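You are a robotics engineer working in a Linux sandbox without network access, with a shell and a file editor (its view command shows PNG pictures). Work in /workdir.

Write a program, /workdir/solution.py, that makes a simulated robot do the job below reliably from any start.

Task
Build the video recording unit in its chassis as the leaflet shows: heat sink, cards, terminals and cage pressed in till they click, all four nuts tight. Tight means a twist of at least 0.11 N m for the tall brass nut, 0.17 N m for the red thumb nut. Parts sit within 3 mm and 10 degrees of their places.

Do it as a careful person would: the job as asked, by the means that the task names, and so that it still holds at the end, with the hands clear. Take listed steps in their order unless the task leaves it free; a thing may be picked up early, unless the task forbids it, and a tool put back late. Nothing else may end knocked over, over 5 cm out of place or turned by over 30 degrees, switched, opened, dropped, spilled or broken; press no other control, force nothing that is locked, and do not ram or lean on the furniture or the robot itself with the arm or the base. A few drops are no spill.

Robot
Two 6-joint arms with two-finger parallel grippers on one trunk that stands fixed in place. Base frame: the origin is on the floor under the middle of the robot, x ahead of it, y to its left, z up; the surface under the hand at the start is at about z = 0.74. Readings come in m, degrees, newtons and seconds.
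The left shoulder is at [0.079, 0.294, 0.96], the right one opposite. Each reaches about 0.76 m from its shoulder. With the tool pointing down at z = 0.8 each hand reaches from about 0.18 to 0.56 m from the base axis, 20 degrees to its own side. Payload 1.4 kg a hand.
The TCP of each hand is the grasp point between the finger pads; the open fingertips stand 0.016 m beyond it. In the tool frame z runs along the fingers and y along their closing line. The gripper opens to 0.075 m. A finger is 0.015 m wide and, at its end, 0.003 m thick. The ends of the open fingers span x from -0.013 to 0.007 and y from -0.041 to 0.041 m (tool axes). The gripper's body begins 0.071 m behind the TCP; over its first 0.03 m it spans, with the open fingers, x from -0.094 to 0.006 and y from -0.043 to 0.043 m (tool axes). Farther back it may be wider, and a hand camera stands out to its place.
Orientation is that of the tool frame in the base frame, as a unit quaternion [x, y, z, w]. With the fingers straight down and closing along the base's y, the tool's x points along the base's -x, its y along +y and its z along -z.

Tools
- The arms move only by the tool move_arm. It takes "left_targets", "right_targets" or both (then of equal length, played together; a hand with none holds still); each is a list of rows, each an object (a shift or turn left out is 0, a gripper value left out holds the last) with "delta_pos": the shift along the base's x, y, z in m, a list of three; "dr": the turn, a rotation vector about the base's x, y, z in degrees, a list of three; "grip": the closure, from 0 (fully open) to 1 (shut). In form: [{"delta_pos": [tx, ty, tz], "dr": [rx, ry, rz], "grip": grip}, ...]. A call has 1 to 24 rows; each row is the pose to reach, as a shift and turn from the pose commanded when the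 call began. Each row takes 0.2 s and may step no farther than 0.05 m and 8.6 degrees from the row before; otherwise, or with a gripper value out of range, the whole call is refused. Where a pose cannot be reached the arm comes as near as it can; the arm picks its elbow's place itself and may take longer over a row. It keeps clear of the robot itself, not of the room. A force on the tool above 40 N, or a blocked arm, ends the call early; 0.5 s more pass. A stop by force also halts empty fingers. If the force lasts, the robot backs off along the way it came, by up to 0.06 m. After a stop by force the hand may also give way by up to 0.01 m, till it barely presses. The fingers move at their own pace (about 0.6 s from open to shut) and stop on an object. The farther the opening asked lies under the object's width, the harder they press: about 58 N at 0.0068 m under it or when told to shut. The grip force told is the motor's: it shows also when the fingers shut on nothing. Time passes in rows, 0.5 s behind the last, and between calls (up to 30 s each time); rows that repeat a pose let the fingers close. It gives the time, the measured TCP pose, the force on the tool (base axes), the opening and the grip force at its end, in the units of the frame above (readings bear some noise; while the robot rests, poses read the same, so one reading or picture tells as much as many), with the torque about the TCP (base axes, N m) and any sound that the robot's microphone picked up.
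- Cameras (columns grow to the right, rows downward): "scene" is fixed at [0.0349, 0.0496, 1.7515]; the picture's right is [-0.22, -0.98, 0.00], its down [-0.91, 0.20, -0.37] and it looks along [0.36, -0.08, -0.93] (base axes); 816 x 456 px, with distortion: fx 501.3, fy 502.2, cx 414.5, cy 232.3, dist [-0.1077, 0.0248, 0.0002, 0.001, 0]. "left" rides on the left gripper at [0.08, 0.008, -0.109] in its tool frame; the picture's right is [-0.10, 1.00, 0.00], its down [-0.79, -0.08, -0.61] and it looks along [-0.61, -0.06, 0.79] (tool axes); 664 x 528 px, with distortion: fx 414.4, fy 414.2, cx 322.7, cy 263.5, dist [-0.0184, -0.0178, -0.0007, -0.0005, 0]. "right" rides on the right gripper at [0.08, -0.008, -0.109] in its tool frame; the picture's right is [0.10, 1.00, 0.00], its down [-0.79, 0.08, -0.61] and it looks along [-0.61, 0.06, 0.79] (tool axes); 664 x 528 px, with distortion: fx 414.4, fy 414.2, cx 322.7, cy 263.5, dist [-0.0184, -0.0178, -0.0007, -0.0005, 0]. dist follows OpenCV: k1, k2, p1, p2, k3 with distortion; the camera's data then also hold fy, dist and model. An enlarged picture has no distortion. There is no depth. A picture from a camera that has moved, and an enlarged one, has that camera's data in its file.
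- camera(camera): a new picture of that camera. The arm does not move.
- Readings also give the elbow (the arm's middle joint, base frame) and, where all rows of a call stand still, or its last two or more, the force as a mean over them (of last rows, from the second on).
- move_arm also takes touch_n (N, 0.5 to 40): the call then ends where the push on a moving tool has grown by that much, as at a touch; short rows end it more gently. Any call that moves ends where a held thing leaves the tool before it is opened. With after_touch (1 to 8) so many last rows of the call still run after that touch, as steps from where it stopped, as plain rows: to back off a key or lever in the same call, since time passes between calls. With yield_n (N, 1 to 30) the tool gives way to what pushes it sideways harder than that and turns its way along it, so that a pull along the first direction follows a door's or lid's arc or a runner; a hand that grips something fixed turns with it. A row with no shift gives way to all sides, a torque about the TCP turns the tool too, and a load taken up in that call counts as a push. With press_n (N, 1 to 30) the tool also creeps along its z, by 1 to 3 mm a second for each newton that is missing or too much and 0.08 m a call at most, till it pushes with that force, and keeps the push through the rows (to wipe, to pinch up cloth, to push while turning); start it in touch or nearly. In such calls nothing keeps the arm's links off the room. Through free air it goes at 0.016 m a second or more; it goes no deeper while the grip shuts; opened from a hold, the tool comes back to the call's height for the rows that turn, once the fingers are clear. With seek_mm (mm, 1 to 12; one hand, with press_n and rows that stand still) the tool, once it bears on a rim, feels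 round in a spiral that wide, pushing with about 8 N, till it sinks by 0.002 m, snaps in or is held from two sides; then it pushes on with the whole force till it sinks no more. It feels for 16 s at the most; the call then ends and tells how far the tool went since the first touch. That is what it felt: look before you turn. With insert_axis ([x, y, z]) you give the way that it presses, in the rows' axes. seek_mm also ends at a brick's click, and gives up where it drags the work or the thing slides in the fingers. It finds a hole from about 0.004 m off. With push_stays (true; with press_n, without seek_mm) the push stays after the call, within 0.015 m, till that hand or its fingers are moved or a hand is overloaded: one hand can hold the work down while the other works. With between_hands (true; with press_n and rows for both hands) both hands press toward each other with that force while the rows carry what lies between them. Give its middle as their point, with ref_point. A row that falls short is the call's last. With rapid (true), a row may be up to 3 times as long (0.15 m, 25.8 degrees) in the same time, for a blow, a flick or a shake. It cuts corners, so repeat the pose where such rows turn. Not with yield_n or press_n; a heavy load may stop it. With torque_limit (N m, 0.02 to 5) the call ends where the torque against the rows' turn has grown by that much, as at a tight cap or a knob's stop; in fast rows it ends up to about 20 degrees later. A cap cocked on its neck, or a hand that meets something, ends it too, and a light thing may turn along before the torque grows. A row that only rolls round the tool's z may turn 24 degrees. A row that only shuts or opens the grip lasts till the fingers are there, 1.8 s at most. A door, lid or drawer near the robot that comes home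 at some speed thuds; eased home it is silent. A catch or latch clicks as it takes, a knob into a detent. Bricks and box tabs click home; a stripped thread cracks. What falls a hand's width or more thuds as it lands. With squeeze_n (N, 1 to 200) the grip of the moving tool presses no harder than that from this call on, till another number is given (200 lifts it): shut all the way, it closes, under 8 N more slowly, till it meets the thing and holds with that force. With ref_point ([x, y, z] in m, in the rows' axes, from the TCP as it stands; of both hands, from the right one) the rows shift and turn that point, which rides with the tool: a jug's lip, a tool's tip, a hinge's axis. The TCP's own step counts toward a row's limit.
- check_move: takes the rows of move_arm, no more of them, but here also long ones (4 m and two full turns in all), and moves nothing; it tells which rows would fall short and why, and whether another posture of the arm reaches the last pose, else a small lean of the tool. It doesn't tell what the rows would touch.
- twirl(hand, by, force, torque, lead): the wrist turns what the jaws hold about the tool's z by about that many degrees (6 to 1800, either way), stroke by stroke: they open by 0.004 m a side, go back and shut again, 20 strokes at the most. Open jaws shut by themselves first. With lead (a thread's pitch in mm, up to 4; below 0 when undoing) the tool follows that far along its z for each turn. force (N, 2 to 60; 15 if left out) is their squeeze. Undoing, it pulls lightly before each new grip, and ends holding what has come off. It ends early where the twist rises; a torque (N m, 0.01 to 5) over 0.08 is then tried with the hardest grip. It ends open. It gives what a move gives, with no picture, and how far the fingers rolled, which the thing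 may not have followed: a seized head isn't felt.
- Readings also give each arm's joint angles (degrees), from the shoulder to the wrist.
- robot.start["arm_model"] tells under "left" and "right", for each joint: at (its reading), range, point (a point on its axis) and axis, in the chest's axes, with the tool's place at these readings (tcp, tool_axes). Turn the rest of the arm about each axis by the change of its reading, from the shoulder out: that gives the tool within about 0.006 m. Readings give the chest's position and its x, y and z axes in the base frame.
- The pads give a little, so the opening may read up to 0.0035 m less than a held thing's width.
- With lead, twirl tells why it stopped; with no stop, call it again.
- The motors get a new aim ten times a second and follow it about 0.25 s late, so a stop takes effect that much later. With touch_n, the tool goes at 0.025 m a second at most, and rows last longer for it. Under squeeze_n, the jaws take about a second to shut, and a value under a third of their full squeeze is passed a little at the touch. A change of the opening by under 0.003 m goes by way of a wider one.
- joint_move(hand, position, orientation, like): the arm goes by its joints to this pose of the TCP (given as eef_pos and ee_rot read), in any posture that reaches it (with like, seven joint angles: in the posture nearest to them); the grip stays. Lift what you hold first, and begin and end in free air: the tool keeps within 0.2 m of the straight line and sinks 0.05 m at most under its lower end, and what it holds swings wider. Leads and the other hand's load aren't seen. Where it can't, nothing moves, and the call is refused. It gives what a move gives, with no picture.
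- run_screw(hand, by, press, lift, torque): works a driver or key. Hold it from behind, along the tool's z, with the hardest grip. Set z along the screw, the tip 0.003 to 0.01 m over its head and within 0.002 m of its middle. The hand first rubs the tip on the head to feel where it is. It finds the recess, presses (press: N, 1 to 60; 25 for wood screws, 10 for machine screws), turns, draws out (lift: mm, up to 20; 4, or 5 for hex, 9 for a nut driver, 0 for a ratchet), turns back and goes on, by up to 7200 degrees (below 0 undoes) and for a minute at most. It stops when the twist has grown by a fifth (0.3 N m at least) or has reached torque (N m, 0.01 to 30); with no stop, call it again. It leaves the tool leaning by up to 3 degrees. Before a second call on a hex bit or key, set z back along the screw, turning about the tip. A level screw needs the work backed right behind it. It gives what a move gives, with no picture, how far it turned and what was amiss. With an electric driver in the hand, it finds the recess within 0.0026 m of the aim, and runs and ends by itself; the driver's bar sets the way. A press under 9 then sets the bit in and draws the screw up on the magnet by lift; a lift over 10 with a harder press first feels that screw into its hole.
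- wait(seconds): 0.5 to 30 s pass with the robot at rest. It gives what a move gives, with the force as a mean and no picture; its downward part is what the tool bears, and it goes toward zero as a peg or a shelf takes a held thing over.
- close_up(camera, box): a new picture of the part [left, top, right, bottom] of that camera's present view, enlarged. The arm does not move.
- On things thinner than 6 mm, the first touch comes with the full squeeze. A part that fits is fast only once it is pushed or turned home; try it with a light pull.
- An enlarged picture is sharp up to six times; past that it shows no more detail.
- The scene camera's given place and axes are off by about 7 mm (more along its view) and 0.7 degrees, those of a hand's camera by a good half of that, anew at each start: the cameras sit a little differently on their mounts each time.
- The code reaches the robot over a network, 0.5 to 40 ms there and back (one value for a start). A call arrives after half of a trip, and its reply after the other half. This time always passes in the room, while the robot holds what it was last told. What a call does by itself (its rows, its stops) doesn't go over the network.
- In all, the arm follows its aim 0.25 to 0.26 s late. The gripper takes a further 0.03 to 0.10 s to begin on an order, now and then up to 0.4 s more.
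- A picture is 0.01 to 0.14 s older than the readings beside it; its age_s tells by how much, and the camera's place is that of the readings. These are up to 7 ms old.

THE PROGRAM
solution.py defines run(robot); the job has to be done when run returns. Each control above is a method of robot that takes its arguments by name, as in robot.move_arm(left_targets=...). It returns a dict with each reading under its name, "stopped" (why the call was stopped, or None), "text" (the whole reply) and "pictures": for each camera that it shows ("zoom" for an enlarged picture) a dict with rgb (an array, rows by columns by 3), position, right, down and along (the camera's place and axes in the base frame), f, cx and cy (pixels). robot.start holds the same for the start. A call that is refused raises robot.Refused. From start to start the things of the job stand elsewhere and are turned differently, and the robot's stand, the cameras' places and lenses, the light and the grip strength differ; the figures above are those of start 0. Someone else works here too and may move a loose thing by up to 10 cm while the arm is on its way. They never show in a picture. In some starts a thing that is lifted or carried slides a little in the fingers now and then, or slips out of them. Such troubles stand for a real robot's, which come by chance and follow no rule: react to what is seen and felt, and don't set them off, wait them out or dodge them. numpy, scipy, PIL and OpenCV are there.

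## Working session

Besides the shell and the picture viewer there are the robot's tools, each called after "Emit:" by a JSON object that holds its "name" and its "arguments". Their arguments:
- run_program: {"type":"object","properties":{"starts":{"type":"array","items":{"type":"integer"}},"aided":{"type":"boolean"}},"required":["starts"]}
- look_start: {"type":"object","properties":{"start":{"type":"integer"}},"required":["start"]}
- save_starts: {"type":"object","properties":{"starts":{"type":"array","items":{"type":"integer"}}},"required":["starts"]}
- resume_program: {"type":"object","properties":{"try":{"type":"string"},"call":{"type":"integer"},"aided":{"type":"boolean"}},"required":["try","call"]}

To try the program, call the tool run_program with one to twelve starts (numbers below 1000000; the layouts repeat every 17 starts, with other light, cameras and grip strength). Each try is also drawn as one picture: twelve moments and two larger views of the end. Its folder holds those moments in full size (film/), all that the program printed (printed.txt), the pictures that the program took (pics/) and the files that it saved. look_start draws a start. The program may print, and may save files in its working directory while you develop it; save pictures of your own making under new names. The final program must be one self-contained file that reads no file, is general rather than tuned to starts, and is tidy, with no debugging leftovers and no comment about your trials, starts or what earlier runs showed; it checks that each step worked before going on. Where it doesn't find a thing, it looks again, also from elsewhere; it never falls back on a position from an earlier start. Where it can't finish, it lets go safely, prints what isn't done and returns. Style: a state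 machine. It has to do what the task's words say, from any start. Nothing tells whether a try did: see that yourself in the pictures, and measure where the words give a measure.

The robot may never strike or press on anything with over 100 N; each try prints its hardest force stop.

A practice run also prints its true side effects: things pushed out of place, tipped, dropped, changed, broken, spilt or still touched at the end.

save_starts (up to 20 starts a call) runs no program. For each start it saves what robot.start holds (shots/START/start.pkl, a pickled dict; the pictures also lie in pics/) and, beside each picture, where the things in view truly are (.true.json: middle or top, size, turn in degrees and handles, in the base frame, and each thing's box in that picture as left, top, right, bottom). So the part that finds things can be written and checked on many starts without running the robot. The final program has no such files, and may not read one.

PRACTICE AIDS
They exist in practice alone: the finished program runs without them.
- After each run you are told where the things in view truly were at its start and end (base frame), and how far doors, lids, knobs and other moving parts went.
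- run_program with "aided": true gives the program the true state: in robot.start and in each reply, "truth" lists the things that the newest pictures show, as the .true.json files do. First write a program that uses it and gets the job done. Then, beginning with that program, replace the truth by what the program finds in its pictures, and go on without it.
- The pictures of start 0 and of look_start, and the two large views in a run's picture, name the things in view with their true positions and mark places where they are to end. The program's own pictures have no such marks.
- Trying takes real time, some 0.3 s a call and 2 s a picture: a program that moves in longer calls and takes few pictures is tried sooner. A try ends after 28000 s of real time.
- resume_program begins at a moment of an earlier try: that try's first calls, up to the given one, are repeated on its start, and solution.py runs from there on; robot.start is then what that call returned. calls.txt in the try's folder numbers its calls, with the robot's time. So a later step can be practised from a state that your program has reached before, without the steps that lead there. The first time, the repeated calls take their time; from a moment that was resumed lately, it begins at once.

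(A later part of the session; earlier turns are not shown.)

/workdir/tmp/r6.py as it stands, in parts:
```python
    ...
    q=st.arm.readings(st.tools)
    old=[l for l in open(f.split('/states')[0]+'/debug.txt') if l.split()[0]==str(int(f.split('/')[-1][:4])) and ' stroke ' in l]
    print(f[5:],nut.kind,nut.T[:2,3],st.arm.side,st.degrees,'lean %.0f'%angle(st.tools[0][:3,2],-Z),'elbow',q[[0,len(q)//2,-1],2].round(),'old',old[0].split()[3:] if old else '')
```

Emit:
{"name": "run_program", "arguments": {"starts": [85,86,87,88,91,93,96,97,98,99,100,101], "aided": true}}

```text
start 85: the program ran to its end; ended at 2086 s after 1199 calls; force stops 0; side effects: none; picture: runs/030_start85/film.png
truly, at the start (base frame, m): main board middle [0.379, 0.344, 0.747], turned -87.0 degrees; coin cell middle [0.389, 0.065, 0.76], turned -90.0 degrees; cooling fan middle [0.278, -0.129, 0.745], turned 84.0 degrees; dust filter middle [0.365, 0.005, 0.778], turned -90.0 degrees; video disk middle [0.4, -0.17, 0.785], turned -90.0 degrees; video disk middle [0.4, -0.235, 0.785], turned -90.0 degrees; recorder lid middle [0.548, -0.239, 0.791], turned 81.0 degrees; tall brass nut middle [0.654, 0.196, 0.761], turned 33.0 degrees; tall brass nut middle [0.369, -0.037, 0.761], turned -177.0 degrees; heat sink middle [0.606, 0.131, 0.759], turned -176.0 degrees; memory card middle [0.485, 0.155, 0.764], turned -90.0 degrees; power card middle [0.284, 0.157, 0.756], turned 30.0 degrees; alarm terminal middle [0.355, 0.181, 0.759], turned 29.0 degrees; alarm terminal middle [0.272, -0.076, 0.749], turned -96.0 degrees; disk cage middle [0.4, -0.085, 0.77], turned -90.0 degrees; red thumb nut middle [0.314, -0.327, 0.757], turned 113.0 degrees
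truly, at the end (base frame, m): recorder lid middle [0.559, -0.012, 0.811], turned -90.0 degrees; red thumb nut middle [0.612, -0.038, 0.842], turned 127.0 degrees; red thumb nut middle [0.506, -0.037, 0.842], turned 55.0 degrees; red t-shirt middle [0.42, -0.52, 0.773]; grey washing basket middle [0.43, -0.526, 0.76], turned -90.0 degrees
skipped [] left []
calls 1199 t 2085.9 pics 248

start 86: the program ran to its end; ended at 2224 s after 1336 calls; force stops 0; side effects: none; picture: runs/030_start86/film.png
truly, at the start (base frame, m): main board middle [0.642, 0.267, 0.765], turned -90.0 degrees; cooling fan middle [0.377, 0.276, 0.77], turned 167.0 degrees; dust filter middle [0.415, 0.055, 0.778], turned -90.0 degrees; video disk middle [0.45, -0.12, 0.785], turned -90.0 degrees; video disk middle [0.45, -0.185, 0.785], turned -90.0 degrees; recorder lid middle [0.61, -0.181, 0.791], turned 89.0 degrees; tall brass nut middle [0.518, 0.045, 0.761], turned 176.0 degrees; tall brass nut middle [0.669, 0.182, 0.761], turned -133.0 degrees; heat sink middle [0.604, 0.168, 0.759], turned -80.0 degrees; memory card middle [0.535, 0.205, 0.764], turned -90.0 degrees; power card middle [0.361, 0.189, 0.755], turned -23.0 degrees; alarm terminal middle [0.486, 0.325, 0.759], turned 62.0 degrees; alarm terminal middle [0.338, 0.331, 0.752], turned -158.0 degrees; disk cage middle [0.357, -0.001, 0.77], turned -177.0 degrees; red thumb nut middle [0.328, -0.108, 0.747], turned 143.0 degrees; red thumb nut middle [0.501, -0.26, 0.757], turned -155.0 degrees
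truly, at the end (base frame, m): recorder lid middle [0.608, 0.038, 0.811], turned -90.0 degrees; red thumb nut middle [0.662, 0.012, 0.842], turned 112.0 degrees; red thumb nut middle [0.556, 0.013, 0.842], turned 151.0 degrees; red t-shirt middle [0.47, -0.47, 0.773]; grey washing basket middle [0.48, -0.476, 0.76], turned -90.0 degrees
skipped [] left []
calls 1336 t 2224.0 pics 242

start 87: the program ran to its end; ended at 2327 s after 1428 calls; force stops 0; side effects: none; picture: runs/030_start87/film.png
truly, at the start (base frame, m): main board middle [0.636, 0.11, 0.765], turned -22.0 degrees; coin cell middle [0.44, -0.035, 0.76], turned -90.0 degrees; cooling fan middle [0.334, -0.329, 0.765], turned 158.0 degrees; dust filter middle [0.415, -0.095, 0.778], turned -90.0 degrees; video disk middle [0.45, -0.27, 0.785], turned -90.0 degrees; video disk middle [0.45, -0.335, 0.785], turned -90.0 degrees; recorder lid middle [0.618, -0.338, 0.791], turned -90.0 degrees; tall brass nut middle [0.74, 0.107, 0.751], turned -59.0 degrees; tall brass nut middle [0.478, -0.086, 0.761], turned 90.0 degrees; heat sink middle [0.51, 0.19, 0.757], turned -45.0 degrees; memory card middle [0.535, 0.055, 0.764], turned -90.0 degrees; power card middle [0.413, 0.198, 0.747], turned -108.0 degrees; alarm terminal middle [0.337, 0.017, 0.749], turned 120.0 degrees; alarm terminal middle [0.442, -0.078, 0.759], turned 163.0 degrees; disk cage middle [0.346, -0.12, 0.768], turned 11.0 degrees; red thumb nut middle [0.408, -0.222, 0.757], turned -37.0 degrees
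truly, at the end (base frame, m): coin cell middle [0.603, -0.12, 0.771], turned -90.0 degrees; dust filter middle [0.55, -0.073, 0.784], turned -90.0 degrees; video disk middle [0.608, -0.157, 0.794], turned -90.0 degrees; recorder lid middle [0.608, -0.113, 0.811], turned -90.0 degrees; tall brass nut middle [0.585, -0.038, 0.773], turned -97.0 degrees; tall brass nut middle [0.638, -0.119, 0.773], turned 73.0 degrees; heat sink middle [0.615, -0.075, 0.772], turned -90.0 degrees; memory card middle [0.581, -0.087, 0.776], turned -90.0 degrees; power card middle [0.629, -0.036, 0.778], turned -91.0 degrees; alarm terminal middle [0.655, -0.057, 0.771], turned 90.0 degrees; disk cage middle [0.608, -0.174, 0.776], turned -90.0 degrees; red thumb nut middle [0.555, -0.138, 0.842], turned -154.0 degrees; red t-shirt middle [0.47, -0.62, 0.773]; grey washing basket middle [0.48, -0.626, 0.76], turned -90.0 degrees
skipped [] left []
calls 1428 t 2326.8 pics 279

start 88: the program ran to its end; ended at 2037 s after 1157 calls; force stops 0; side effects: none; picture: runs/030_start88/film.png
truly, at the start (base frame, m): main board middle [0.492, 0.317, 0.765], turned -90.0 degrees; coin cell middle [0.289, 0.165, 0.76], turned -90.0 degrees; cooling fan middle [0.246, 0.309, 0.77], turned -88.0 degrees; dust filter middle [0.265, 0.105, 0.778], turned -90.0 degrees; video disk middle [0.3, -0.07, 0.785], turned -90.0 degrees; video disk middle [0.3, -0.135, 0.785], turned -90.0 degrees; recorder lid middle [0.468, -0.138, 0.791], turned -90.0 degrees; tall brass nut middle [0.24, 0.199, 0.761], turned -166.0 degrees; tall brass nut middle [0.243, 0.419, 0.751], turned -77.0 degrees; heat sink middle [0.238, 0.253, 0.759], turned 35.0 degrees; memory card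 middle [0.385, 0.255, 0.764], turned -90.0 degrees; power card middle [0.31, 0.394, 0.75], turned -112.0 degrees; alarm terminal middle [0.321, 0.332, 0.759], turned 95.0 degrees; alarm terminal middle [0.329, 0.195, 0.759], turned 149.0 degrees; disk cage middle [0.3, 0.015, 0.77], turned -90.0 degrees; red thumb nut middle [0.206, -0.008, 0.757], turned -171.0 degrees
truly, at the end (base frame, m): recorder lid middle [0.458, 0.088, 0.811], turned -90.0 degrees; red thumb nut middle [0.512, 0.063, 0.842], turned -174.0 degrees; red thumb nut middle [0.406, 0.063, 0.842], turned 136.0 degrees; red t-shirt middle [0.32, -0.42, 0.773]; grey washing basket middle [0.33, -0.426, 0.76], turned -90.0 degrees; teal t-shirt middle [0.574, 0.551, 0.772]; cream washing basket middle [0.585, 0.56, 0.76], turned -90.0 degrees
skipped [] left []
calls 1157 t 2036.9 pics 267

start 91: the program ran to its end; ended at 2026 s after 1130 calls; force stops 0; side effects: none; picture: runs/030_start91/film.png
truly, at the start (base frame, m): main board middle [0.542, 0.217, 0.765], turned -90.0 degrees; coin cell middle [0.339, 0.065, 0.76], turned -90.0 degrees; cooling fan middle [0.268, 0.188, 0.77], turned -16.0 degrees; dust filter middle [0.315, 0.005, 0.778], turned -90.0 degrees; video disk middle [0.35, -0.17, 0.785], turned -90.0 degrees; video disk middle [0.35, -0.235, 0.785], turned -90.0 degrees; recorder lid middle [0.518, -0.238, 0.791], turned -90.0 degrees; tall brass nut middle [0.299, 0.073, 0.761], turned -145.0 degrees; tall brass nut middle [0.376, 0.042, 0.761], turned -106.0 degrees; heat sink middle [0.352, 0.289, 0.756], turned 83.0 degrees; memory card middle [0.435, 0.155, 0.764], turned -90.0 degrees; power card middle [0.245, -0.049, 0.748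], turned 5.0 degrees; alarm terminal middle [0.463, 0.214, 0.759], turned 105.0 degrees; alarm terminal middle [0.235, 0.165, 0.745], turned -95.0 degrees; disk cage middle [0.35, -0.085, 0.77], turned -90.0 degrees; red thumb nut middle [0.259, -0.208, 0.757], turned 179.0 degrees
truly, at the end (base frame, m): recorder lid middle [0.508, -0.012, 0.811], turned -90.0 degrees; red thumb nut middle [0.456, -0.037, 0.842], turned -110.0 degrees; red thumb nut middle [0.562, -0.038, 0.842], turned 177.0 degrees; red t-shirt middle [0.37, -0.52, 0.773]; grey washing basket middle [0.38, -0.526, 0.76], turned -90.0 degrees; teal t-shirt middle [0.627, 0.452, 0.772]; cream washing basket middle [0.637, 0.461, 0.76], turned -90.0 degrees
skipped [] left []
calls 1130 t 2025.9 pics 235

start 93: the program ran to its end; ended at 2360 s after 1416 calls; force stops 0; side effects: none; picture: runs/030_start93/film.png
truly, at the start (base frame, m): main board middle [0.592, 0.167, 0.765], turned -90.0 degrees; coin cell middle [0.389, 0.015, 0.76], turned -90.0 degrees; cooling fan middle [0.397, 0.274, 0.76], turned 54.0 degrees; dust filter middle [0.365, -0.045, 0.778], turned -90.0 degrees; video disk middle [0.4, -0.22, 0.785], turned -90.0 degrees; video disk middle [0.4, -0.285, 0.785], turned -90.0 degrees; recorder lid middle [0.568, -0.288, 0.791], turned -90.0 degrees; tall brass nut middle [0.374, 0.092, 0.761], turned -154.0 degrees; tall brass nut middle [0.447, 0.132, 0.761], turned -70.0 degrees; heat sink middle [0.465, 0.275, 0.749], turned 62.0 degrees; memory card middle [0.485, 0.105, 0.764], turned -90.0 degrees; power card middle [0.312, 0.134, 0.755], turned -59.0 degrees; alarm terminal middle [0.52, 0.083, 0.759], turned 162.0 degrees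; alarm terminal middle [0.369, 0.132, 0.759], turned 168.0 degrees; disk cage middle [0.312, -0.075, 0.77], turned 5.0 degrees; red thumb nut middle [0.391, -0.339, 0.757], turned 19.0 degrees
truly, at the end (base frame, m): recorder lid middle [0.559, -0.062, 0.811], turned -90.0 degrees; red thumb nut middle [0.612, -0.088, 0.842], turned -50.0 degrees; red thumb nut middle [0.506, -0.087, 0.842], turned -173.0 degrees; red t-shirt middle [0.42, -0.57, 0.773]; grey washing basket middle [0.43, -0.576, 0.76], turned -90.0 degrees
skipped [] left []
calls 1416 t 2359.7 pics 277

start 96: the program ran to its end; ended at 2017 s after 1155 calls; force stops 0; side effects: none; picture: runs/030_start96/film.png
truly, at the start (base frame, m): main board middle [0.525, 0.268, 0.764], turned -146.0 degrees; coin cell middle [0.339, 0.165, 0.76], turned -90.0 degrees; cooling fan middle [0.233, -0.156, 0.765], turned 160.0 degrees; dust filter middle [0.315, 0.105, 0.778], turned -90.0 degrees; video disk middle [0.35, -0.07, 0.785], turned -90.0 degrees; video disk middle [0.35, -0.135, 0.785], turned -90.0 degrees; recorder lid middle [0.518, -0.138, 0.791], turned -90.0 degrees; tall brass nut middle [0.41, 0.414, 0.751], turned -120.0 degrees; tall brass nut middle [0.427, -0.05, 0.761], turned -2.0 degrees; heat sink middle [0.302, 0.218, 0.759], turned -175.0 degrees; memory card middle [0.435, 0.255, 0.764], turned -90.0 degrees; power card middle [0.408, 0.29, 0.755], turned 177.0 degrees; alarm terminal middle [0.434, 0.403, 0.745], turned 0.0 degrees; alarm terminal middle [0.242, 0.164, 0.745], turned 177.0 degrees; disk cage middle [0.35, 0.015, 0.77], turned -90.0 degrees; red thumb nut middle [0.352, -0.168, 0.757], turned -90.0 degrees
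truly, at the end (base frame, m): recorder lid middle [0.509, 0.088, 0.811], turned -90.0 degrees; red thumb nut middle [0.457, 0.063, 0.842], turned -135.0 degrees; red thumb nut middle [0.563, 0.063, 0.842], turned -178.0 degrees; red t-shirt middle [0.37, -0.42, 0.773]; grey washing basket middle [0.38, -0.426, 0.76], turned -90.0 degrees; teal t-shirt middle [0.624, 0.551, 0.772]
skipped [] left []
calls 1155 t 2017.2 pics 255

start 97: the program ran to its end; ended at 1933 s after 1153 calls; force stops 0; side effects: none; picture: runs/030_start97/film.png
truly, at the start (base frame, m): main board middle [0.534, 0.183, 0.765], turned -76.0 degrees; coin cell middle [0.339, 0.065, 0.76], turned -90.0 degrees; cooling fan middle [0.325, 0.309, 0.745], turned 31.0 degrees; dust filter middle [0.315, 0.005, 0.778], turned -90.0 degrees; video disk middle [0.35, -0.17, 0.785], turned -90.0 degrees; video disk middle [0.35, -0.235, 0.785], turned -90.0 degrees; recorder lid middle [0.518, -0.238, 0.791], turned -90.0 degrees; tall brass nut middle [0.258, 0.043, 0.761], turned 94.0 degrees; tall brass nut middle [0.391, 0.178, 0.761], turned -155.0 degrees; heat sink middle [0.414, 0.245, 0.759], turned -113.0 degrees; memory card middle [0.435, 0.155, 0.764], turned -90.0 degrees; power card middle [0.359, -0.014, 0.766], turned -23.0 degrees; alarm terminal middle [0.291, 0.321, 0.749], turned -90.0 degrees; alarm terminal middle [0.269, -0.094, 0.759], turned -160.0 degrees; disk cage middle [0.35, -0.085, 0.77], turned -90.0 degrees; red thumb nut middle [0.271, -0.271, 0.757], turned 76.0 degrees
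truly, at the end (base frame, m): main board middle [0.52, 0.021, 0.767], turned -91.0 degrees; coin cell middle [0.504, -0.019, 0.771], turned -90.0 degrees; cooling fan middle [0.463, 0.027, 0.776], turned 90.0 degrees; dust filter middle [0.453, 0.027, 0.784], turned -90.0 degrees; video disk middle [0.509, -0.057, 0.794], turned -91.0 degrees; video disk middle [0.509, -0.089, 0.794], turned -91.0 degrees; recorder lid middle [0.509, -0.012, 0.811], turned -90.0 degrees; tall brass nut middle [0.54, -0.018, 0.773], turned 35.0 degrees; tall brass nut middle [0.487, 0.062, 0.773], turned 130.0 degrees; heat sink middle [0.516, 0.025, 0.772], turned 90.0 degrees; memory card middle [0.482, 0.014, 0.775], turned -90.0 degrees; power card middle [0.53, 0.063, 0.778], turned -90.0 degrees; alarm terminal middle [0.556, 0.011, 0.771], turned -90.0 degrees; alarm terminal middle [0.556, 0.043, 0.771], turned -90.0 degrees; disk cage middle [0.509, -0.073, 0.776], turned -91.0 degrees; red thumb nut middle [0.457, -0.037, 0.842], turned -138.0 degrees
skipped [] left []
calls 1153 t 1933.1 pics 253

start 98: the program ran to its end; ended at 1995 s after 1111 calls; force stops 0; side effects: none; picture: runs/030_start98/film.png
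truly, at the start (base frame, m): main board middle [0.238, 0.235, 0.76], turned 57.0 degrees; coin cell middle [0.289, 0.115, 0.76], turned -90.0 degrees; cooling fan middle [0.18, -0.072, 0.76], turned 109.0 degrees; dust filter middle [0.265, 0.055, 0.778], turned -90.0 degrees; video disk middle [0.3, -0.12, 0.785], turned -90.0 degrees; video disk middle [0.3, -0.185, 0.785], turned -90.0 degrees; recorder lid middle [0.468, -0.188, 0.791], turned -90.0 degrees; tall brass nut middle [0.401, 0.253, 0.761], turned 90.0 degrees; tall brass nut middle [0.367, 0.385, 0.751], turned -138.0 degrees; heat sink middle [0.218, 0.365, 0.749], turned -48.0 degrees; memory card middle [0.385, 0.205, 0.764], turned -90.0 degrees; power card middle [0.19, 0.056, 0.748], turned 0.0 degrees; alarm terminal middle [0.324, 0.351, 0.745], turned -12.0 degrees; alarm terminal middle [0.297, 0.034, 0.759], turned 117.0 degrees; disk cage middle [0.3, -0.035, 0.77], turned -90.0 degrees; red thumb nut middle [0.187, -0.164, 0.747], turned -80.0 degrees
truly, at the end (base frame, m): recorder lid middle [0.459, 0.038, 0.811], turned -90.0 degrees; red thumb nut middle [0.406, 0.013, 0.842], turned -41.0 degrees; red thumb nut middle [0.512, 0.013, 0.842], turned -24.0 degrees; red t-shirt middle [0.32, -0.47, 0.773]; grey washing basket middle [0.33, -0.476, 0.76], turned -90.0 degrees; teal t-shirt middle [0.574, 0.501, 0.772]; cream washing basket middle [0.585, 0.51, 0.76], turned -90.0 degrees
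skipped [] left []
calls 1111 t 1995.2 pics 260

start 99: the program ran to its end; ended at 2143 s after 1253 calls; force stops 0; side effects: none; picture: runs/030_start99/film.png
truly, at the start (base frame, m): main board middle [0.592, 0.167, 0.765], turned -90.0 degrees; coin cell middle [0.389, 0.015, 0.76], turned -90.0 degrees; cooling fan middle [0.325, 0.145, 0.77], turned -97.0 degrees; dust filter middle [0.365, -0.045, 0.778], turned -90.0 degrees; video disk middle [0.4, -0.22, 0.785], turned -90.0 degrees; video disk middle [0.4, -0.285, 0.785], turned -90.0 degrees; recorder lid middle [0.568, -0.288, 0.791], turned -90.0 degrees; tall brass nut middle [0.495, 0.21, 0.761], turned 141.0 degrees; tall brass nut middle [0.319, -0.041, 0.761], turned -10.0 degrees; heat sink middle [0.43, 0.286, 0.749], turned 171.0 degrees; memory card middle [0.485, 0.105, 0.764], turned -90.0 degrees; power card middle [0.434, 0.121, 0.755], turned -85.0 degrees; alarm terminal middle [0.344, 0.225, 0.759], turned -149.0 degrees; alarm terminal middle [0.434, 0.08, 0.759], turned -176.0 degrees; disk cage middle [0.361, -0.141, 0.77], turned 67.0 degrees; red thumb nut middle [0.291, -0.387, 0.749], turned -16.0 degrees
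truly, at the end (base frame, m): main board middle [0.569, -0.029, 0.767], turned -91.0 degrees; coin cell middle [0.553, -0.069, 0.771], turned -91.0 degrees; cooling fan middle [0.512, -0.022, 0.776], turned -91.0 degrees; dust filter middle [0.501, -0.022, 0.784], turned -90.0 degrees; recorder lid middle [0.56, -0.062, 0.811], turned -90.0 degrees; tall brass nut middle [0.536, 0.012, 0.773], turned 120.0 degrees; tall brass nut middle [0.589, -0.068, 0.773], turned -94.0 degrees; heat sink middle [0.565, -0.025, 0.772], turned 89.0 degrees; memory card middle [0.531, -0.036, 0.776], turned -90.0 degrees; power card middle [0.579, 0.014, 0.778], turned -91.0 degrees; red thumb nut middle [0.506, -0.087, 0.842], turned 147.0 degrees; red thumb nut middle [0.612, -0.088, 0.842], turned -144.0 degrees; red t-shirt middle [0.42, -0.57, 0.773]; grey washing basket middle [0.43, -0.576, 0.76], turned -90.0 degrees
skipped [] left []
calls 1253 t 2142.9 pics 275

start 100: the program ran to its end; ended at 1929 s after 1132 calls; force stops 0; side effects: none; picture: runs/030_start100/film.png
truly, at the start (base frame, m): main board middle [0.579, 0.114, 0.765], turned 167.0 degrees; coin cell middle [0.389, -0.035, 0.76], turned -90.0 degrees; cooling fan middle [0.465, -0.059, 0.77], turned -128.0 degrees; dust filter middle [0.365, -0.095, 0.778], turned -90.0 degrees; video disk middle [0.4, -0.27, 0.785], turned -90.0 degrees; video disk middle [0.4, -0.335, 0.785], turned -90.0 degrees; recorder lid middle [0.568, -0.338, 0.791], turned -90.0 degrees; tall brass nut middle [0.493, 0.004, 0.761], turned -84.0 degrees; tall brass nut middle [0.441, 0.09, 0.761], turned 30.0 degrees; heat sink middle [0.348, 0.053, 0.759], turned 107.0 degrees; memory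 card middle [0.485, 0.055, 0.764], turned -90.0 degrees; power card middle [0.423, 0.172, 0.755], turned -95.0 degrees; alarm terminal middle [0.292, 0.014, 0.749], turned 52.0 degrees; alarm terminal middle [0.288, 0.084, 0.749], turned -21.0 degrees; disk cage middle [0.4, -0.185, 0.77], turned -90.0 degrees; red thumb nut middle [0.348, -0.426, 0.757], turned 128.0 degrees
truly, at the end (base frame, m): main board middle [0.57, -0.079, 0.767], turned -91.0 degrees; cooling fan middle [0.512, -0.073, 0.776], turned -90.0 degrees; dust filter middle [0.501, -0.073, 0.784], turned -91.0 degrees; video disk middle [0.559, -0.157, 0.794], turned -91.0 degrees; video disk middle [0.558, -0.189, 0.794], turned -90.0 degrees; recorder lid middle [0.559, -0.113, 0.811], turned -91.0 degrees; tall brass nut middle [0.536, -0.038, 0.773], turned -126.0 degrees; heat sink middle [0.566, -0.075, 0.772], turned 89.0 degrees; power card middle [0.58, -0.037, 0.779], turned -91.0 degrees; disk cage middle [0.559, -0.173, 0.776], turned -91.0 degrees; red thumb nut middle [0.612, -0.138, 0.842], turned 147.0 degrees; red thumb nut middle [0.506, -0.137, 0.842], turned -59.0 degrees; red t-shirt middle [0.42, -0.62, 0.773]; grey washing basket middle [0.43, -0.626, 0.76], turned -90.0 degrees
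skipped [] left []
calls 1132 t 1929.2 pics 211

start 101: the program ran to its end; ended at 2005 s after 1191 calls; force stops 0; side effects: none; picture: runs/030_start101/film.png
truly, at the start (base frame, m): main board middle [0.592, 0.167, 0.765], turned -90.0 degrees; coin cell middle [0.39, 0.015, 0.76], turned -90.0 degrees; cooling fan middle [0.427, -0.339, 0.77], turned 96.0 degrees; dust filter middle [0.365, -0.045, 0.778], turned -90.0 degrees; video disk middle [0.4, -0.22, 0.785], turned -90.0 degrees; video disk middle [0.4, -0.285, 0.785], turned -90.0 degrees; recorder lid middle [0.568, -0.288, 0.791], turned -90.0 degrees; tall brass nut middle [0.426, 0.112, 0.761], turned -86.0 degrees; tall brass nut middle [0.345, 0.004, 0.761], turned 69.0 degrees; heat sink middle [0.434, 0.261, 0.749], turned 140.0 degrees; memory card middle [0.485, 0.105, 0.764], turned -90.0 degrees; power card middle [0.316, -0.062, 0.755], turned 30.0 degrees; alarm terminal middle [0.37, 0.077, 0.759], turned 40.0 degrees; alarm terminal middle [0.289, -0.133, 0.745], turned 61.0 degrees; disk cage middle [0.401, -0.114, 0.77], turned -86.0 degrees; red thumb nut middle [0.293, -0.307, 0.752], turned -87.0 degrees
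truly, at the end (base frame, m): main board middle [0.57, -0.028, 0.767], turned -90.0 degrees; coin cell middle [0.554, -0.069, 0.771], turned -90.0 degrees; video disk middle [0.559, -0.108, 0.794], turned -90.0 degrees; video disk middle [0.558, -0.139, 0.794], turned -90.0 degrees; recorder lid middle [0.56, -0.063, 0.811], turned -90.0 degrees; tall brass nut middle [0.536, 0.012, 0.773], turned -91.0 degrees; tall brass nut middle [0.59, -0.069, 0.773], turned 36.0 degrees; heat sink middle [0.566, -0.024, 0.772], turned 90.0 degrees; memory card middle [0.532, -0.036, 0.776], turned -91.0 degrees; power card middle [0.58, 0.014, 0.778], turned -90.0 degrees; disk cage middle [0.559, -0.124, 0.776], turned -90.0 degrees; red thumb nut middle [0.506, -0.088, 0.842], turned -102.0 degrees; red thumb nut middle [0.612, -0.088, 0.842], turned -179.0 degrees; red t-shirt middle [0.42, -0.57, 0.773]; grey washing basket middle [0.43, -0.576, 0.76], turned -90.0 degrees
skipped [] left []
calls 1191 t 2005.4 pics 233
```

```bash
cd /workdir && grep -H "TROUBLE\|CRASH\|!!\|no plan\|ODD\|slow" runs/030_*/debug.txt | sed 's/runs\/030_start//; s/\/debug.txt//' | cut -c1-170; grep -H "tug" runs/030_*/debug.txt | sed 's/runs\/030_start//; s/\/debug.txt//; s/array//g; s/[ ]\+/ /g' | cut -c1-150
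```

```text
100:  19   26.1   slow survey 10.2
100:  54   78.4   slow plan 6.3
100: 598 1005.4   slow plan 43.3
101:  23   27.2   slow survey 15.9
101:  81  110.0   slow approach 7.0
101: 577  965.8   slow plan 34.8
101: 670 1129.5   register 0.63 n184 shift 1.1 miss [-1.2  0.7  2.   0.8 -1.3 -0. ] ODD
101: 912 1422.9   slow lower 6.3
85:  23   27.6   slow survey 17.3
85:  31   41.4   slow survey 12.0
85:  48   77.0   slow survey 6.0
85:  64  111.4   slow survey 8.2
85: 543  955.2   slow plan 49.2
85: 897 1450.2   slow align 7.2
85: 965 1552.2   register 0.78 n208 shift 1.1 miss [ 1.1 -2.2  0.7  1.2 -0.8 -0.7] ODD
85: 980 1569.7   register 0.84 n290 shift 1.1 miss [ 1.5 -2.5  0.7  1.2 -0.7 -0.5] ODD
85: 990 1579.5   register 0.88 n206 shift 1.1 miss [-0.2 -0.7  0.2  1.4 -0.7 -0.1] ODD
86:  22   27.5   slow survey 11.7
86: 413  767.3   slow plan 21.7
86: 483  869.2   slow plan 6.3
86: 634 1047.0   slow plan 28.4
86: 672 1121.1   slow plan 6.4
86: 694 1155.6   slow plan 7.2
86: 903 1412.3   slow approach 8.2
86: 954 1481.5   !! move_arm right hand out of reach, approached as far as the arm can: row 13 (row 13: joint 4 at its end (1 is at the shoulder); short by 0.002 m and 4.
86: 955 1482.5 TROUBLE in carry: the arm was stopped on its way
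86: 966 1499.1   !! move_arm right hand out of reach, approached as far as the arm can: row 1 (row 1: joint 4 at its end (1 is at the shoulder); short by 0.007 m and 3.0 
86: 967 1500.1 TROUBLE in align: the arm was stopped
86: 985 1518.2 TROUBLE in release: something is in the hand's way
86:1036 1582.9   slow plan 6.7
86:1040 1595.0   slow approach 8.6
87:  25   28.8   slow survey 15.9
87: 380  598.6 TROUBLE in lower: the brass nut does not go in
87: 399  614.7 TROUBLE in lower: the brass nut does not go in
87: 415  629.2 TROUBLE in lower: the brass nut does not go in
87: 739 1185.0   !! move_arm stopped in row 1 (right hand): the arm was blocked; the commanded pose is now the measured one
87: 795 1248.7   slow plan 40.5
87: 876 1377.0   !! move_arm stopped in row 1 (right hand): the arm was blocked (hand on something outside); the commanded pose is now the measured one
87: 949 1466.4   slow approach 10.1
87:1016 1563.8 TROUBLE in lower: the disk does not go in
87:1040 1594.2 TROUBLE in lower: the disk does not go in
87:1146 1730.3   !! move_arm stopped in row 4 (right hand): the held thing left the tool; the commanded pose is now the measured one
87:1147 1731.4 TROUBLE in grip: the arm was stopped
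87:1210 1818.2   register 0.76 n223 shift 1.0 miss [ 1.6 -1.4  0.6  0.9 -0.7 -0.8] ODD
87:1216 1824.1   register 0.83 n294 shift 1.0 miss [ 1.3 -1.2  1.2  1.2 -0.7 -0.2] ODD
87:1227 1834.1   register 0.84 n224 shift 1.0 miss [ 0.7 -1.6  0.2  1.3 -0.6 -0.2] ODD
87:1230 1836.6   register 0.86 n356 shift 1.0 miss [ 1.5 -2.9  0.2  1.3 -0.7 -0.4] ODD
88:  21   36.1   slow survey 17.6
88:  76  110.4   slow plan 11.7
88:  87  143.4   slow plan 7.4
88:  90  155.9   slow plan 7.6
88: 107  188.1   slow plan 6.5
88: 435  869.9   slow plan 6.2
88: 444  887.4 TROUBLE in grip: the fingers did not close on the power card
88: 765 1280.8   slow approach 6.8
88: 816 1346.3   slow locate 6.4
88: 923 1617.8   slow approach 8.2
88: 961 1675.5 TROUBLE in lower: the red nut does not go in
88: 981 1697.1 TROUBLE in lower: the red nut does not go in
88:1005 1719.4 TROUBLE in lower: the red nut does not go in
88:1054 1787.0 TROUBLE in lower: the red nut does not go in
91:  25   41.7   slow survey 22.3
91: 402  767.7   slow plan 7.1
91: 507  913.2   slow plan 9.7
91: 533  951.1   slow plan 9.2
91: 547  987.0   !! move_arm right hand out of reach, approached as far as the arm can: row 12 (row 12: the arm would meet the robot's body; short by 0.004 m and 0.0 degr
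91: 548  988.1 TROUBLE in approach: the arm was stopped on its way
91: 551  991.2   slow plan 9.4
91: 795 1305.2 TROUBLE in lower: the disk does not go in
91: 867 1387.1   slow plan 9.2
91: 979 1660.4   slow plan 9.4
91: 990 1691.1   slow plan 9.2
91: 994 1708.5   slow plan 8.2
93:  26   29.5   slow survey 15.6
93: 605 1050.9 TROUBLE in press: the memory card does not click
93: 639 1087.4   slow plan 39.6
93: 701 1191.7   !! move_arm stopped in row 1 (left hand): the arm was blocked (hand on something outside); the commanded pose is now the measured one
93: 702 1192.7 TROUBLE in press: the terminal does not click
93: 729 1221.4   !! move_arm stopped in row 1 (left hand): the arm was blocked (hand on something outside); the commanded pose is now the measured one
93: 730 1222.4 TROUBLE in press: the terminal does not click
93: 760 1254.7   !! move_arm stopped in row 1 (left hand): the arm was blocked (hand on something outside); the commanded pose is now the measured one
93: 761 1255.7 TROUBLE in press: the terminal does not click
93: 932 1479.5   slow approach 6.2
93:1145 1759.2   register 0.89 n268 shift 1.1 miss [-1.1 -2.   0.1  1.1 -1.  -0.4] ODD
93:1156 1769.3   register 0.86 n189 shift 1.1 miss [-2.3 -3.8 -0.9  1.1 -0.8 -0.2] ODD
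96:  22   33.5   slow survey 16.8
96: 475  870.4   slow plan 16.3
96: 547  978.6   slow plan 8.6
96: 579 1033.4   slow plan 6.9
96: 604 1072.2   slow plan 6.9
96: 846 1377.8 TROUBLE in lower: the disk does not go in
96: 863 1397.8 TROUBLE in lower: the disk does not go in
96: 897 1445.6   slow approach 8.7
96: 935 1503.1   slow approach 7.9
97:  22   24.4   slow survey 10.3
97:  69   95.7   slow survey 6.5
97: 571  963.8   slow plan 9.8
97: 599 1007.0   slow plan 7.4
97: 799 1262.6 TROUBLE in lower: the disk does not go in
98:  21   26.6   slow survey 16.2
98:  31   50.5   slow survey 8.8
98:  81  131.7   slow search 6.6
98: 465  885.8   slow plan 7.3
98: 474  907.4   slow plan 6.1
98: 668 1168.0   !! move_arm right hand out of reach, approached as far as the arm can: row 1 (row 1: the arm would meet the robot's body; short by 0.008 m and 0.0 degree
98: 669 1169.0 TROUBLE in approach: the arm was stopped on its way
99:  25   29.4   slow survey 17.9
99: 588 1016.8   slow plan 25.5
99: 776 1283.3   !! move_arm stopped in row 1 (right hand): the held thing left the tool; the commanded pose is now the measured one
99: 777 1284.3 TROUBLE in carry: the arm was stopped on its way
99: 811 1322.9 TROUBLE in lower: the disk does not go in
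99: 984 1556.2   slow align 6.1
99: 999 1579.0   slow lower 10.1
99:1012 1603.5   slow approach 9.5
99:1022 1623.9   register 0.70 n199 shift 1.0 miss [ 0.  -2.4  0.5  1.4 -0.8 -0.1] ODD
99:1028 1629.6   register 0.75 n200 shift 1.0 miss [ 1.3 -1.7  0.6  0.9 -0.8 -0.7] ODD
99:1037 1641.0   register 0.87 n223 shift 1.0 miss [ 0.8 -1.5  0.6  1.1 -0.9 -0.6] ODD
99:1047 1650.4   register 0.76 n170 shift 1.0 miss [-0.7 -0.8  0.6  1.3 -0.6 -0.2] ODD
99:1050 1653.4   register 0.85 n303 shift 1.1 miss [ 0.6 -2.9  0.4  1.5 -0.8 -0.2] ODD
100: 155 219.1 tug [([-1.4, -2.3, -0.3]), ([-0.4, 1.6, 1. ]), ([ 0.4, -1. , 1. ])] play 4.3
100: 370 603.6 tug [([-1. , 3.2, -0. ]), ([ 1.3, -2.7, 0. ]), ([ 0.2, -0.8, -0.1])] play 6.3
100: 930 1435.5 tug [([-0.4, 2.6, 0.4]), ([ 1.6, -4.4, 0.1]), ([0.3, 0.2, 0.5])] play 7.2
100:1053 1703.5 tug [([-1.7, 0.1, 0.1]), ([ 1.5, -0.3, 0.6]), ([ 0.4, -0.4, 0.3])] play 3.2
101: 113 147.7 tug [([-0.9, 4.1, -0. ]), ([ 0.5, -2.1, -0. ]), ([-0.9, 2. , 0. ])] play 6.3
101: 329 543.0 tug [([1.4, 2.5, 0.4]), ([-1.4, -3.2, 0.6]), ([-0.1, -0.6, 0.6])] play 6.3
101: 945 1467.6 tug [([-1.1, 4. , 0.3]), ([ 1.8, -2.5, -0. ]), ([ 0.9, -0.8, 0.4])] play 7.2
101:1103 1774.6 tug [([-0.3, -1.7, 0.9]), ([-0.6, 2.4, 0.2]), ([0.2, 0.1, 0.3])] play 4.1
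85: 122 181.4 tug [([2.7, 4.2, 0.8]), ([-1.2, -2.6, 1. ]), ([0. , 0.3, 0.3])] play 7.9
85: 299 535.9 tug [([1.6, 3.4, 0.4]), ([-1. , -2.7, 0.4]), ([ 0. , -0.1, 0.3])] play 6.6
85: 983 1573.4 tug [([-0.9, 2.4, 0.3]), ([ 2.3, -4.3, 0.2]), ([ 1.2, -2. , 0.8])] play 7.4
85:1109 1847.1 tug [([-0.7, -2.6, 0.6]), ([-0.4, 2.2, 0.4]), ([ 0.4, -0.3, 0.5])] play 4.9
86: 102 129.6 tug [([2.6, 3.5, 0.6]), ([-1.5, -4.3, 0.7]), ([0.3, 0.1, 0.9])] play 8.8
86: 324 532.1 tug [([1.9, 2.1, 0.7]), ([-1.6, -3.4, 0.7]), ([ 0.6, -1.2, 1.2])] play 6.5
86:1061 1626.2 tug [([2.6, 4.1, 0.7]), ([-1. , -3.5, 0.6]), ([1.1, 0.9, 0.6])] play 8.4
86:1234 1967.7 tug [([-1.1, 2.7, 1.3]), ([ 2.4, -4.5, 0.4]), ([ 0.1, -0.3, 0.2])] play 8.1
87: 130 170.3 tug [([-0.5, 3.6, 0.6]), ([ 0.7, -3.4, 0.1]), ([0.1, 0.2, 0.1])] play 7.1
87: 380 598.6 tug [([9.6, 3.7, 2.6]), ([-5.2, -4.5, 0.1]), ([-1.1, -0.5, 0.1])] play 17.1
87: 399 614.7 tug [([10.4, 3.2, 0.5]), ([-4.3, -4.3, 0.7]), ([-1.8, -0.6, 0.7])] play 16.5
87: 415 629.2 tug [([9.3, 4. , 1.1]), ([-5.7, -3.9, 0.5]), ([-1.8, -0.6, 0.5])] play 17.0
87: 455 679.9 tug [([-1.4, 3.9, 0.6]), ([ 1.6, -3. , 0.5]), ([-0.1, 0.8, 0.5])] play 7.6
87:1219 1827.8 tug [([-1.1, 3.8, 0.4]), ([ 1.2, -4. , 0.1]), ([0.2, 0.1, 0.4])] play 8.1
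87:1345 2098.6 tug [([ 1.8, -2.3, 0.6]), ([-2. , 0.7, 0.2]), ([0.2, 0.6, 0.8])] play 4.9
88: 151 255.2 tug [([1.4, 0.8, 0.4]), ([-1.6, -2.5, 0.2]), ([ 0.1, -1. , 0.2])] play 4.4
88: 306 583.2 tug [([2. , 1.4, 0.7]), ([-2.5, -1.7, -0. ]), ([ 0.3, -0.8, 0.6])] play 5.5
88: 839 1387.7 tug [([-3. , -0.9, 0.1]), ([2. , 0.7, 0.3]), ([ 0. , -0.3, 0.3])] play 5.2
88:1054 1787.0 tug [([ 4.2, -0.8, 0.7]), ([-1.7, 7.4, 0.3]), ([-0.5, 4.9, 0.5])] play 10.1
88:1076 1810.0 tug [([ 1. , -0.6, 0.2]), ([-0.4, 3.4, -0.5]), ([ 0.7, 0.7, -0.1])] play 4.3
91: 98 135.9 tug [([ 1.6, 2.2, -0.5]), ([-2.4, -4.8, 0.8]), ([-0.1, -0.6, 0.6])] play 8.2
91: 257 457.9 tug [([-1.7, 1.5, 0.1]), ([ 0.5, -1.6, 0.6]), ([-0.5, -0.5, -0.3])] play 3.8
91: 888 1429.5 tug [([-0.9, 2.5, 0. ]), ([ 2.4, -4.2, -0.4]), ([ 0.7, -0.6, 0.2])] play 7.4
91:1040 1782.2 tug [([-1.4, -2.2, 0.9]), ([-0.6, 1.4, 0.2]), ([-0.2, -0.4, 0.5])] play 3.8
93: 121 173.3 tug [([-1. , 4.7, 0.4]), ([ 1. , -1.8, -0.2]), ([1.1, 0. , 0.5])] play 6.7
93: 333 586.5 tug [([-15.1, -0.1, -2.5]), ([-5.5, 1.7, -2. ]), ([-6.4, 0.4, -2.8])] play 9.8
93: 379 640.8 tug [([1.6, 2.8, 0.4]), ([-2.2, -3.7, 0.5]), ([ 0.2, -0.2, 0.5])] play 7.5
93:1148 1762.6 tug [([-1.3, 3.1, -0.2]), ([ 1.4, -2.6, 0.1]), ([-0.4, 0.7, 0.3])] play 6.4
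93:1329 2122.8 tug [([-0.1, -2.8, 0.4]), ([-0.6, 2.1, -0.3]), ([0.1, 0.3, 1. ])] play 5.0
96: 110 160.1 tug [([-2.4, -0.8, -0.1]), ([1.8, 0.6, 0.2]), ([ 0.7, -0.5, 0.7])] play 4.4
96: 257 482.2 tug [([0.9, 2.3, 0.1]), ([ 0. , -2.7, -0. ]), ([ 0.4, -0.4, -0.2])] play 5.1
96: 956 1532.0 tug [([1.7, 3.3, 0.2]), ([-1.3, -2.9, 0.3]), ([0. , 0.5, 0.3])] play 6.9
96:1072 1791.3 tug [([ 0.9, 2. , -0. ]), ([-0.9, -2.7, 0.3]), ([ 0.1, 0. , -0.1])] play 5.1
97: 150 201.4 tug [([2.6, 2.4, 0.4]), ([-1.8, -4.1, 0.5]), ([ 0.5, -0.7, -0.2])] play 7.8
97: 305 518.3 tug [([ 0.4, 3.7, -0.2]), ([-0.6, -2. , -0. ]), ([ 0.1, -0.4, 0.4])] play 5.8
97: 941 1427.4 tug [([-0.6, 2. , 0.8]), ([ 2.5, -4.2, -0.1]), ([ 1.2, -0.9, 0.2])] play 7.0
97:1072 1708.6 tug [([ 1.6, 0.7, -0. ]), ([-2.8, 0.3, 0.1]), ([0.5, 0.3, 0.2])] play 4.5
98: 147 224.4 tug [([-2.3, -0.2, 0.1]), ([1.8, 1. , 0.6]), ([ 0. , -0.8, 0.5])] play 4.3
98: 328 587.8 tug [([1.1, 0.4, 0.8]), ([-2.4, -1.2, -0.2]), ([0.2, 0. , 0.1])] play 4.0
98: 924 1496.9 tug [([-2.7, -0.9, 0.1]), ([1.3, 1.1, 0.4]), ([ 0.1, -0.3, 0.6])] play 4.5
98:1029 1765.1 tug [([-0.2, -2.6, -0.2]), ([0.3, 1. , 0.1]), ([0.2, 0.1, 0. ])] play 3.6
99: 135 191.5 tug [([-0.5, -2.5, -0.3]), ([-0.1, 2.2, 0.6]), ([0.4, 0.2, 0.5])] play 4.8
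99: 340 587.4 tug [([2.3, 3.2, 1. ]), ([-1.7, -2.7, 0.4]), ([0.3, 0.7, 0.2])] play 7.2
99:1040 1644.3 tug [([-0.8, 3.2, 0.4]), ([ 1.7, -3.9, -0.4]), ([ 0.3, -0.1, 0.1])] play 7.6
99:1170 1916.9 tug [([ 1.5, -1.3, 0.6]), ([-2.3, 0.9, -0.1]), ([ 0.3, -0.2, 0.3])] play 4.5
```

```bash
cd /workdir && cat dev/log.sh; W=170 bash dev/log.sh 030_start87 352 460 "register\|MOVED\|settle"
```

```text
#!/bin/bash
# log.sh RUN [from] [to] [extra grep -v pattern]
grep -v -e lead -e register -e settle -e search -e sighting -e "  direct" -e slow -e "down: miss" -e "${4:-@@@}" /workdir/runs/$1/debug.txt | awk -v a=${2:-0} -v b=${3:-99999} '$1>=a && $1<=b' | sed -e 's/  */ /g' -e 's/\[ /[/g' -e 's/ \]/]/g' | cut -c1-${W:-230}
 357 574.4 true [130.0, 219.8, 1.0] yaw -59.0 tilt 0 [-10.0, 12.0]
 357 574.4 true [29.0, -4.2, 23.0] yaw 72.0 tilt 0 [12.0, 34.0]
 357 574.4 seen 0.82 c0.60 s1.00 moved 1.4 0.0
 360 579.6 at grip: miss [-1. 0.1 -0.2] 0.4 force [-2.5 0.1 0.2]
 361 580.5 closed: width 14.5 of 16.0 squeeze 43.1 miss [-1.4 1. 2.1]
 367 587.1 true [-20.0, 71.8, 49.0] yaw -113.0 tilt 1 [38.0, 60.0]
 367 587.1 true [29.0, -4.2, 23.0] yaw 72.0 tilt 0 [12.0, 34.0]
 367 587.1 held 0.85/0.87 e26/27 from anchor [-2.3 0.1 0.1 -0. 1. -0.] 
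 370 588.9 true [-24.0, 69.8, 38.0] yaw -113.0 tilt 1 [27.0, 50.0]
 370 588.9 true [29.0, -4.2, 23.0] yaw 72.0 tilt 0 [12.0, 34.0]
 370 588.9 held 0.86/0.86 e26/26 from anchor [-2.2 0.1 0.1 -0. 0.9 -0.] 
 371 591.3 lowered to 3.5: [0.9 0.2 2.9 -0.1 -0.1 0.] 
 375 595.1 push 2: off [-1.5 1. -4.8] turn [0.1 0.4 0.1] F [-0.8 -0.1 1.4] w 14.5 
 377 595.1 true [-25.0, 68.8, 23.0] yaw -113.0 tilt 1 [12.0, 34.0]
 377 595.1 true [29.0, -4.2, 23.0] yaw 72.0 tilt 0 [11.0, 34.0]
 377 595.1 held 0.82/0.83 e12/13 from anchor [-1.7 0.1 -0.2 -0. 1.1 -0.] 
 377 595.1 seen at [-1.6 1.1 0.8 0.5 0.6 0.]
 380 598.6 tug [array([9.6, 3.7, 2.6]), array([-5.2, -4.5, 0.1]), array([-1.1, -0.5, 0.1])] play 17.1
 380 598.6 TROUBLE in lower: the brass nut does not go in
 386 603.3 true [-22.0, 65.8, 49.0] yaw -114.0 tilt 1 [38.0, 60.0]
 386 603.3 true [29.0, -4.2, 23.0] yaw 72.0 tilt 0 [12.0, 34.0]
 386 603.3 held 0.86/0.86 e25/25 from anchor [-2.3 0.1 0.1 -0.1 1. 0.] 
 389 605.1 true [-25.0, 67.8, 37.0] yaw -114.0 tilt 0 [26.0, 48.0]
 389 605.1 true [29.0, -4.2, 23.0] yaw 72.0 tilt 0 [12.0, 34.0]
 389 605.1 held 0.83/0.84 e26/27 from anchor [-2.3 0.1 0.1 -0.1 1.1 -0.] 
 390 607.5 lowered to 3.5: [-1.1 -0.7 1.9 0. 0.2 -0.] 
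 394 611.1 push 2: off [-3.5 1. -4.1] turn [0.5 0.9 0.] F [-1.9 0.2 0.7] w 14.5 
 396 611.1 true [-27.0, 68.8, 23.0] yaw -114.0 tilt 1 [12.0, 34.0]
 396 611.1 true [29.0, -4.2, 23.0] yaw 72.0 tilt 0 [11.0, 34.0]
 396 611.1 held 0.77/0.80 e10/10 from anchor [-1.8 0.1 -0.4 -0. 2. -0.] 
 396 611.1 seen at [-3.6 2.2 1. 1.3 1. -0.]
 399 614.7 tug [array([10.4, 3.2, 0.5]), array([-4.3, -4.3, 0.7]), array([-1.8, -0.6, 0.7])] play 16.5
 399 614.7 TROUBLE in lower: the brass nut does not go in
 405 619.4 true [-23.0, 65.8, 44.0] yaw -113.0 tilt 2 [32.0, 55.0]
 405 619.4 true [29.0, -4.2, 23.0] yaw 72.0 tilt 0 [12.0, 34.0]
 405 619.4 held 0.84/0.84 e25/22 from anchor [-2.3 0.1 0.1 -0.1 1. 0.] 
 406 622.2 lowered to 3.5: [0.2 -2.7 3.3 -0.1 0.2 -0.] 
 410 625.9 push 2: off [-2.5 1.1 -4.2] turn [0.2 0.6 -0.1] F [-0.2 0.9 1.2] w 14.5 
 412 625.9 true [-24.0, 68.8, 23.0] yaw -113.0 tilt 0 [12.0, 34.0]
 412 625.9 true [29.0, -4.2, 23.0] yaw 72.0 tilt 0 [11.0, 34.0]
 412 625.9 held 0.83/0.83 e13/13 from anchor [-1.7 0.1 -0.2 -0. 1.1 -0.] 
 412 625.9 seen at [-1.1 1.2 0.8 0.4 0.7 -0.]
 415 629.2 tug [array([9.3, 4. , 1.1]), array([-5.7, -3.9, 0.5]), array([-1.8, -0.6, 0.5])] play 17.0
 415 629.2 TROUBLE in lower: the brass nut does not go in
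 417 631.6 plan 15.4 left w16 lean 54>51 onto ground [128. 219. 1.] > [-128. 120. 0.]
 421 637.6 true [-119.0, 114.8, 23.0] yaw -64.0 tilt 2 [11.0, 34.0]
 421 637.6 true [29.0, -4.2, 23.0] yaw 72.0 tilt 0 [12.0, 34.0]
 421 637.6 held 0.88/0.88 e30/28 from anchor [-2.3 0.2 0.1 -0.1 1.2 0.] 
 422 640.2 lowered to 0.0: [-1.4 1.2 1.3 0.1 -0.1 -0.] 
 427 645.6 plan 3.0 right w16 lean 27>27 onto seat [-128. 120. 11.] > [-24. 75. 12.]
 431 656.5 true [-123.0, 116.8, 11.0] yaw -63.0 tilt 0 [0.0, 22.0]
 431 656.5 true [29.0, -4.2, 23.0] yaw 72.0 tilt 0 [12.0, 34.0]
 431 656.5 seen 0.84 c0.88 s1.00 moved 5.6 0.2
 434 660.8 at grip: miss [0.7 -0.4 -0.6] 0.1 force [-0.5 0.5 1.2]
 435 662.1 closed: width 14.6 of 16.0 squeeze 48.0 miss [0.5 0. -0.3]
 441 668.1 true [-24.0, 78.8, 47.0] yaw -33.0 tilt 1 [35.0, 58.0]
 441 668.1 true [29.0, -4.2, 23.0] yaw 72.0 tilt 0 [12.0, 34.0]
 441 668.1 held 0.85/0.86 e32/34 from anchor [-1. 0. -0.4 0.3 0.4 -0.2] 
 445 670.6 true [-24.0, 74.8, 38.0] yaw -34.0 tilt 1 [27.0, 49.0]
 445 670.6 true [29.0, -4.2, 23.0] yaw 72.0 tilt 0 [12.0, 34.0]
 445 670.6 held 0.81/0.81 e30/31 from anchor [-0.9 0. -0.4 0.2 0.3 -0.1] 
 447 674.0 lowered to 3.5: [-1.2 0.9 5.5 0.4 -0.2 -0.] 
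 450 676.7 push 2: off [-0.1 1.8 -1.3] turn [0.3 0. 0.1] F [1.9 0.8 2.] w 14.5 
 452 676.7 true [-25.0, 75.8, 27.0] yaw -33.0 tilt 0 [16.0, 38.0]
 452 676.7 true [29.0, -4.2, 23.0] yaw 72.0 tilt 0 [11.0, 34.0]
 452 676.7 held 0.78/0.78 e29/29 from anchor [-1. -0. -0.4 0.1 0.7 -0.1] 
 452 676.7 seen at [-0.9 0.2 4.4 0.2 0.5 0.]
 455 679.9 tug [array([-1.4, 3.9, 0.6]), array([1.6, -3. , 0.5]), array([-0.1, 0.8, 0.5])] play 7.6
```

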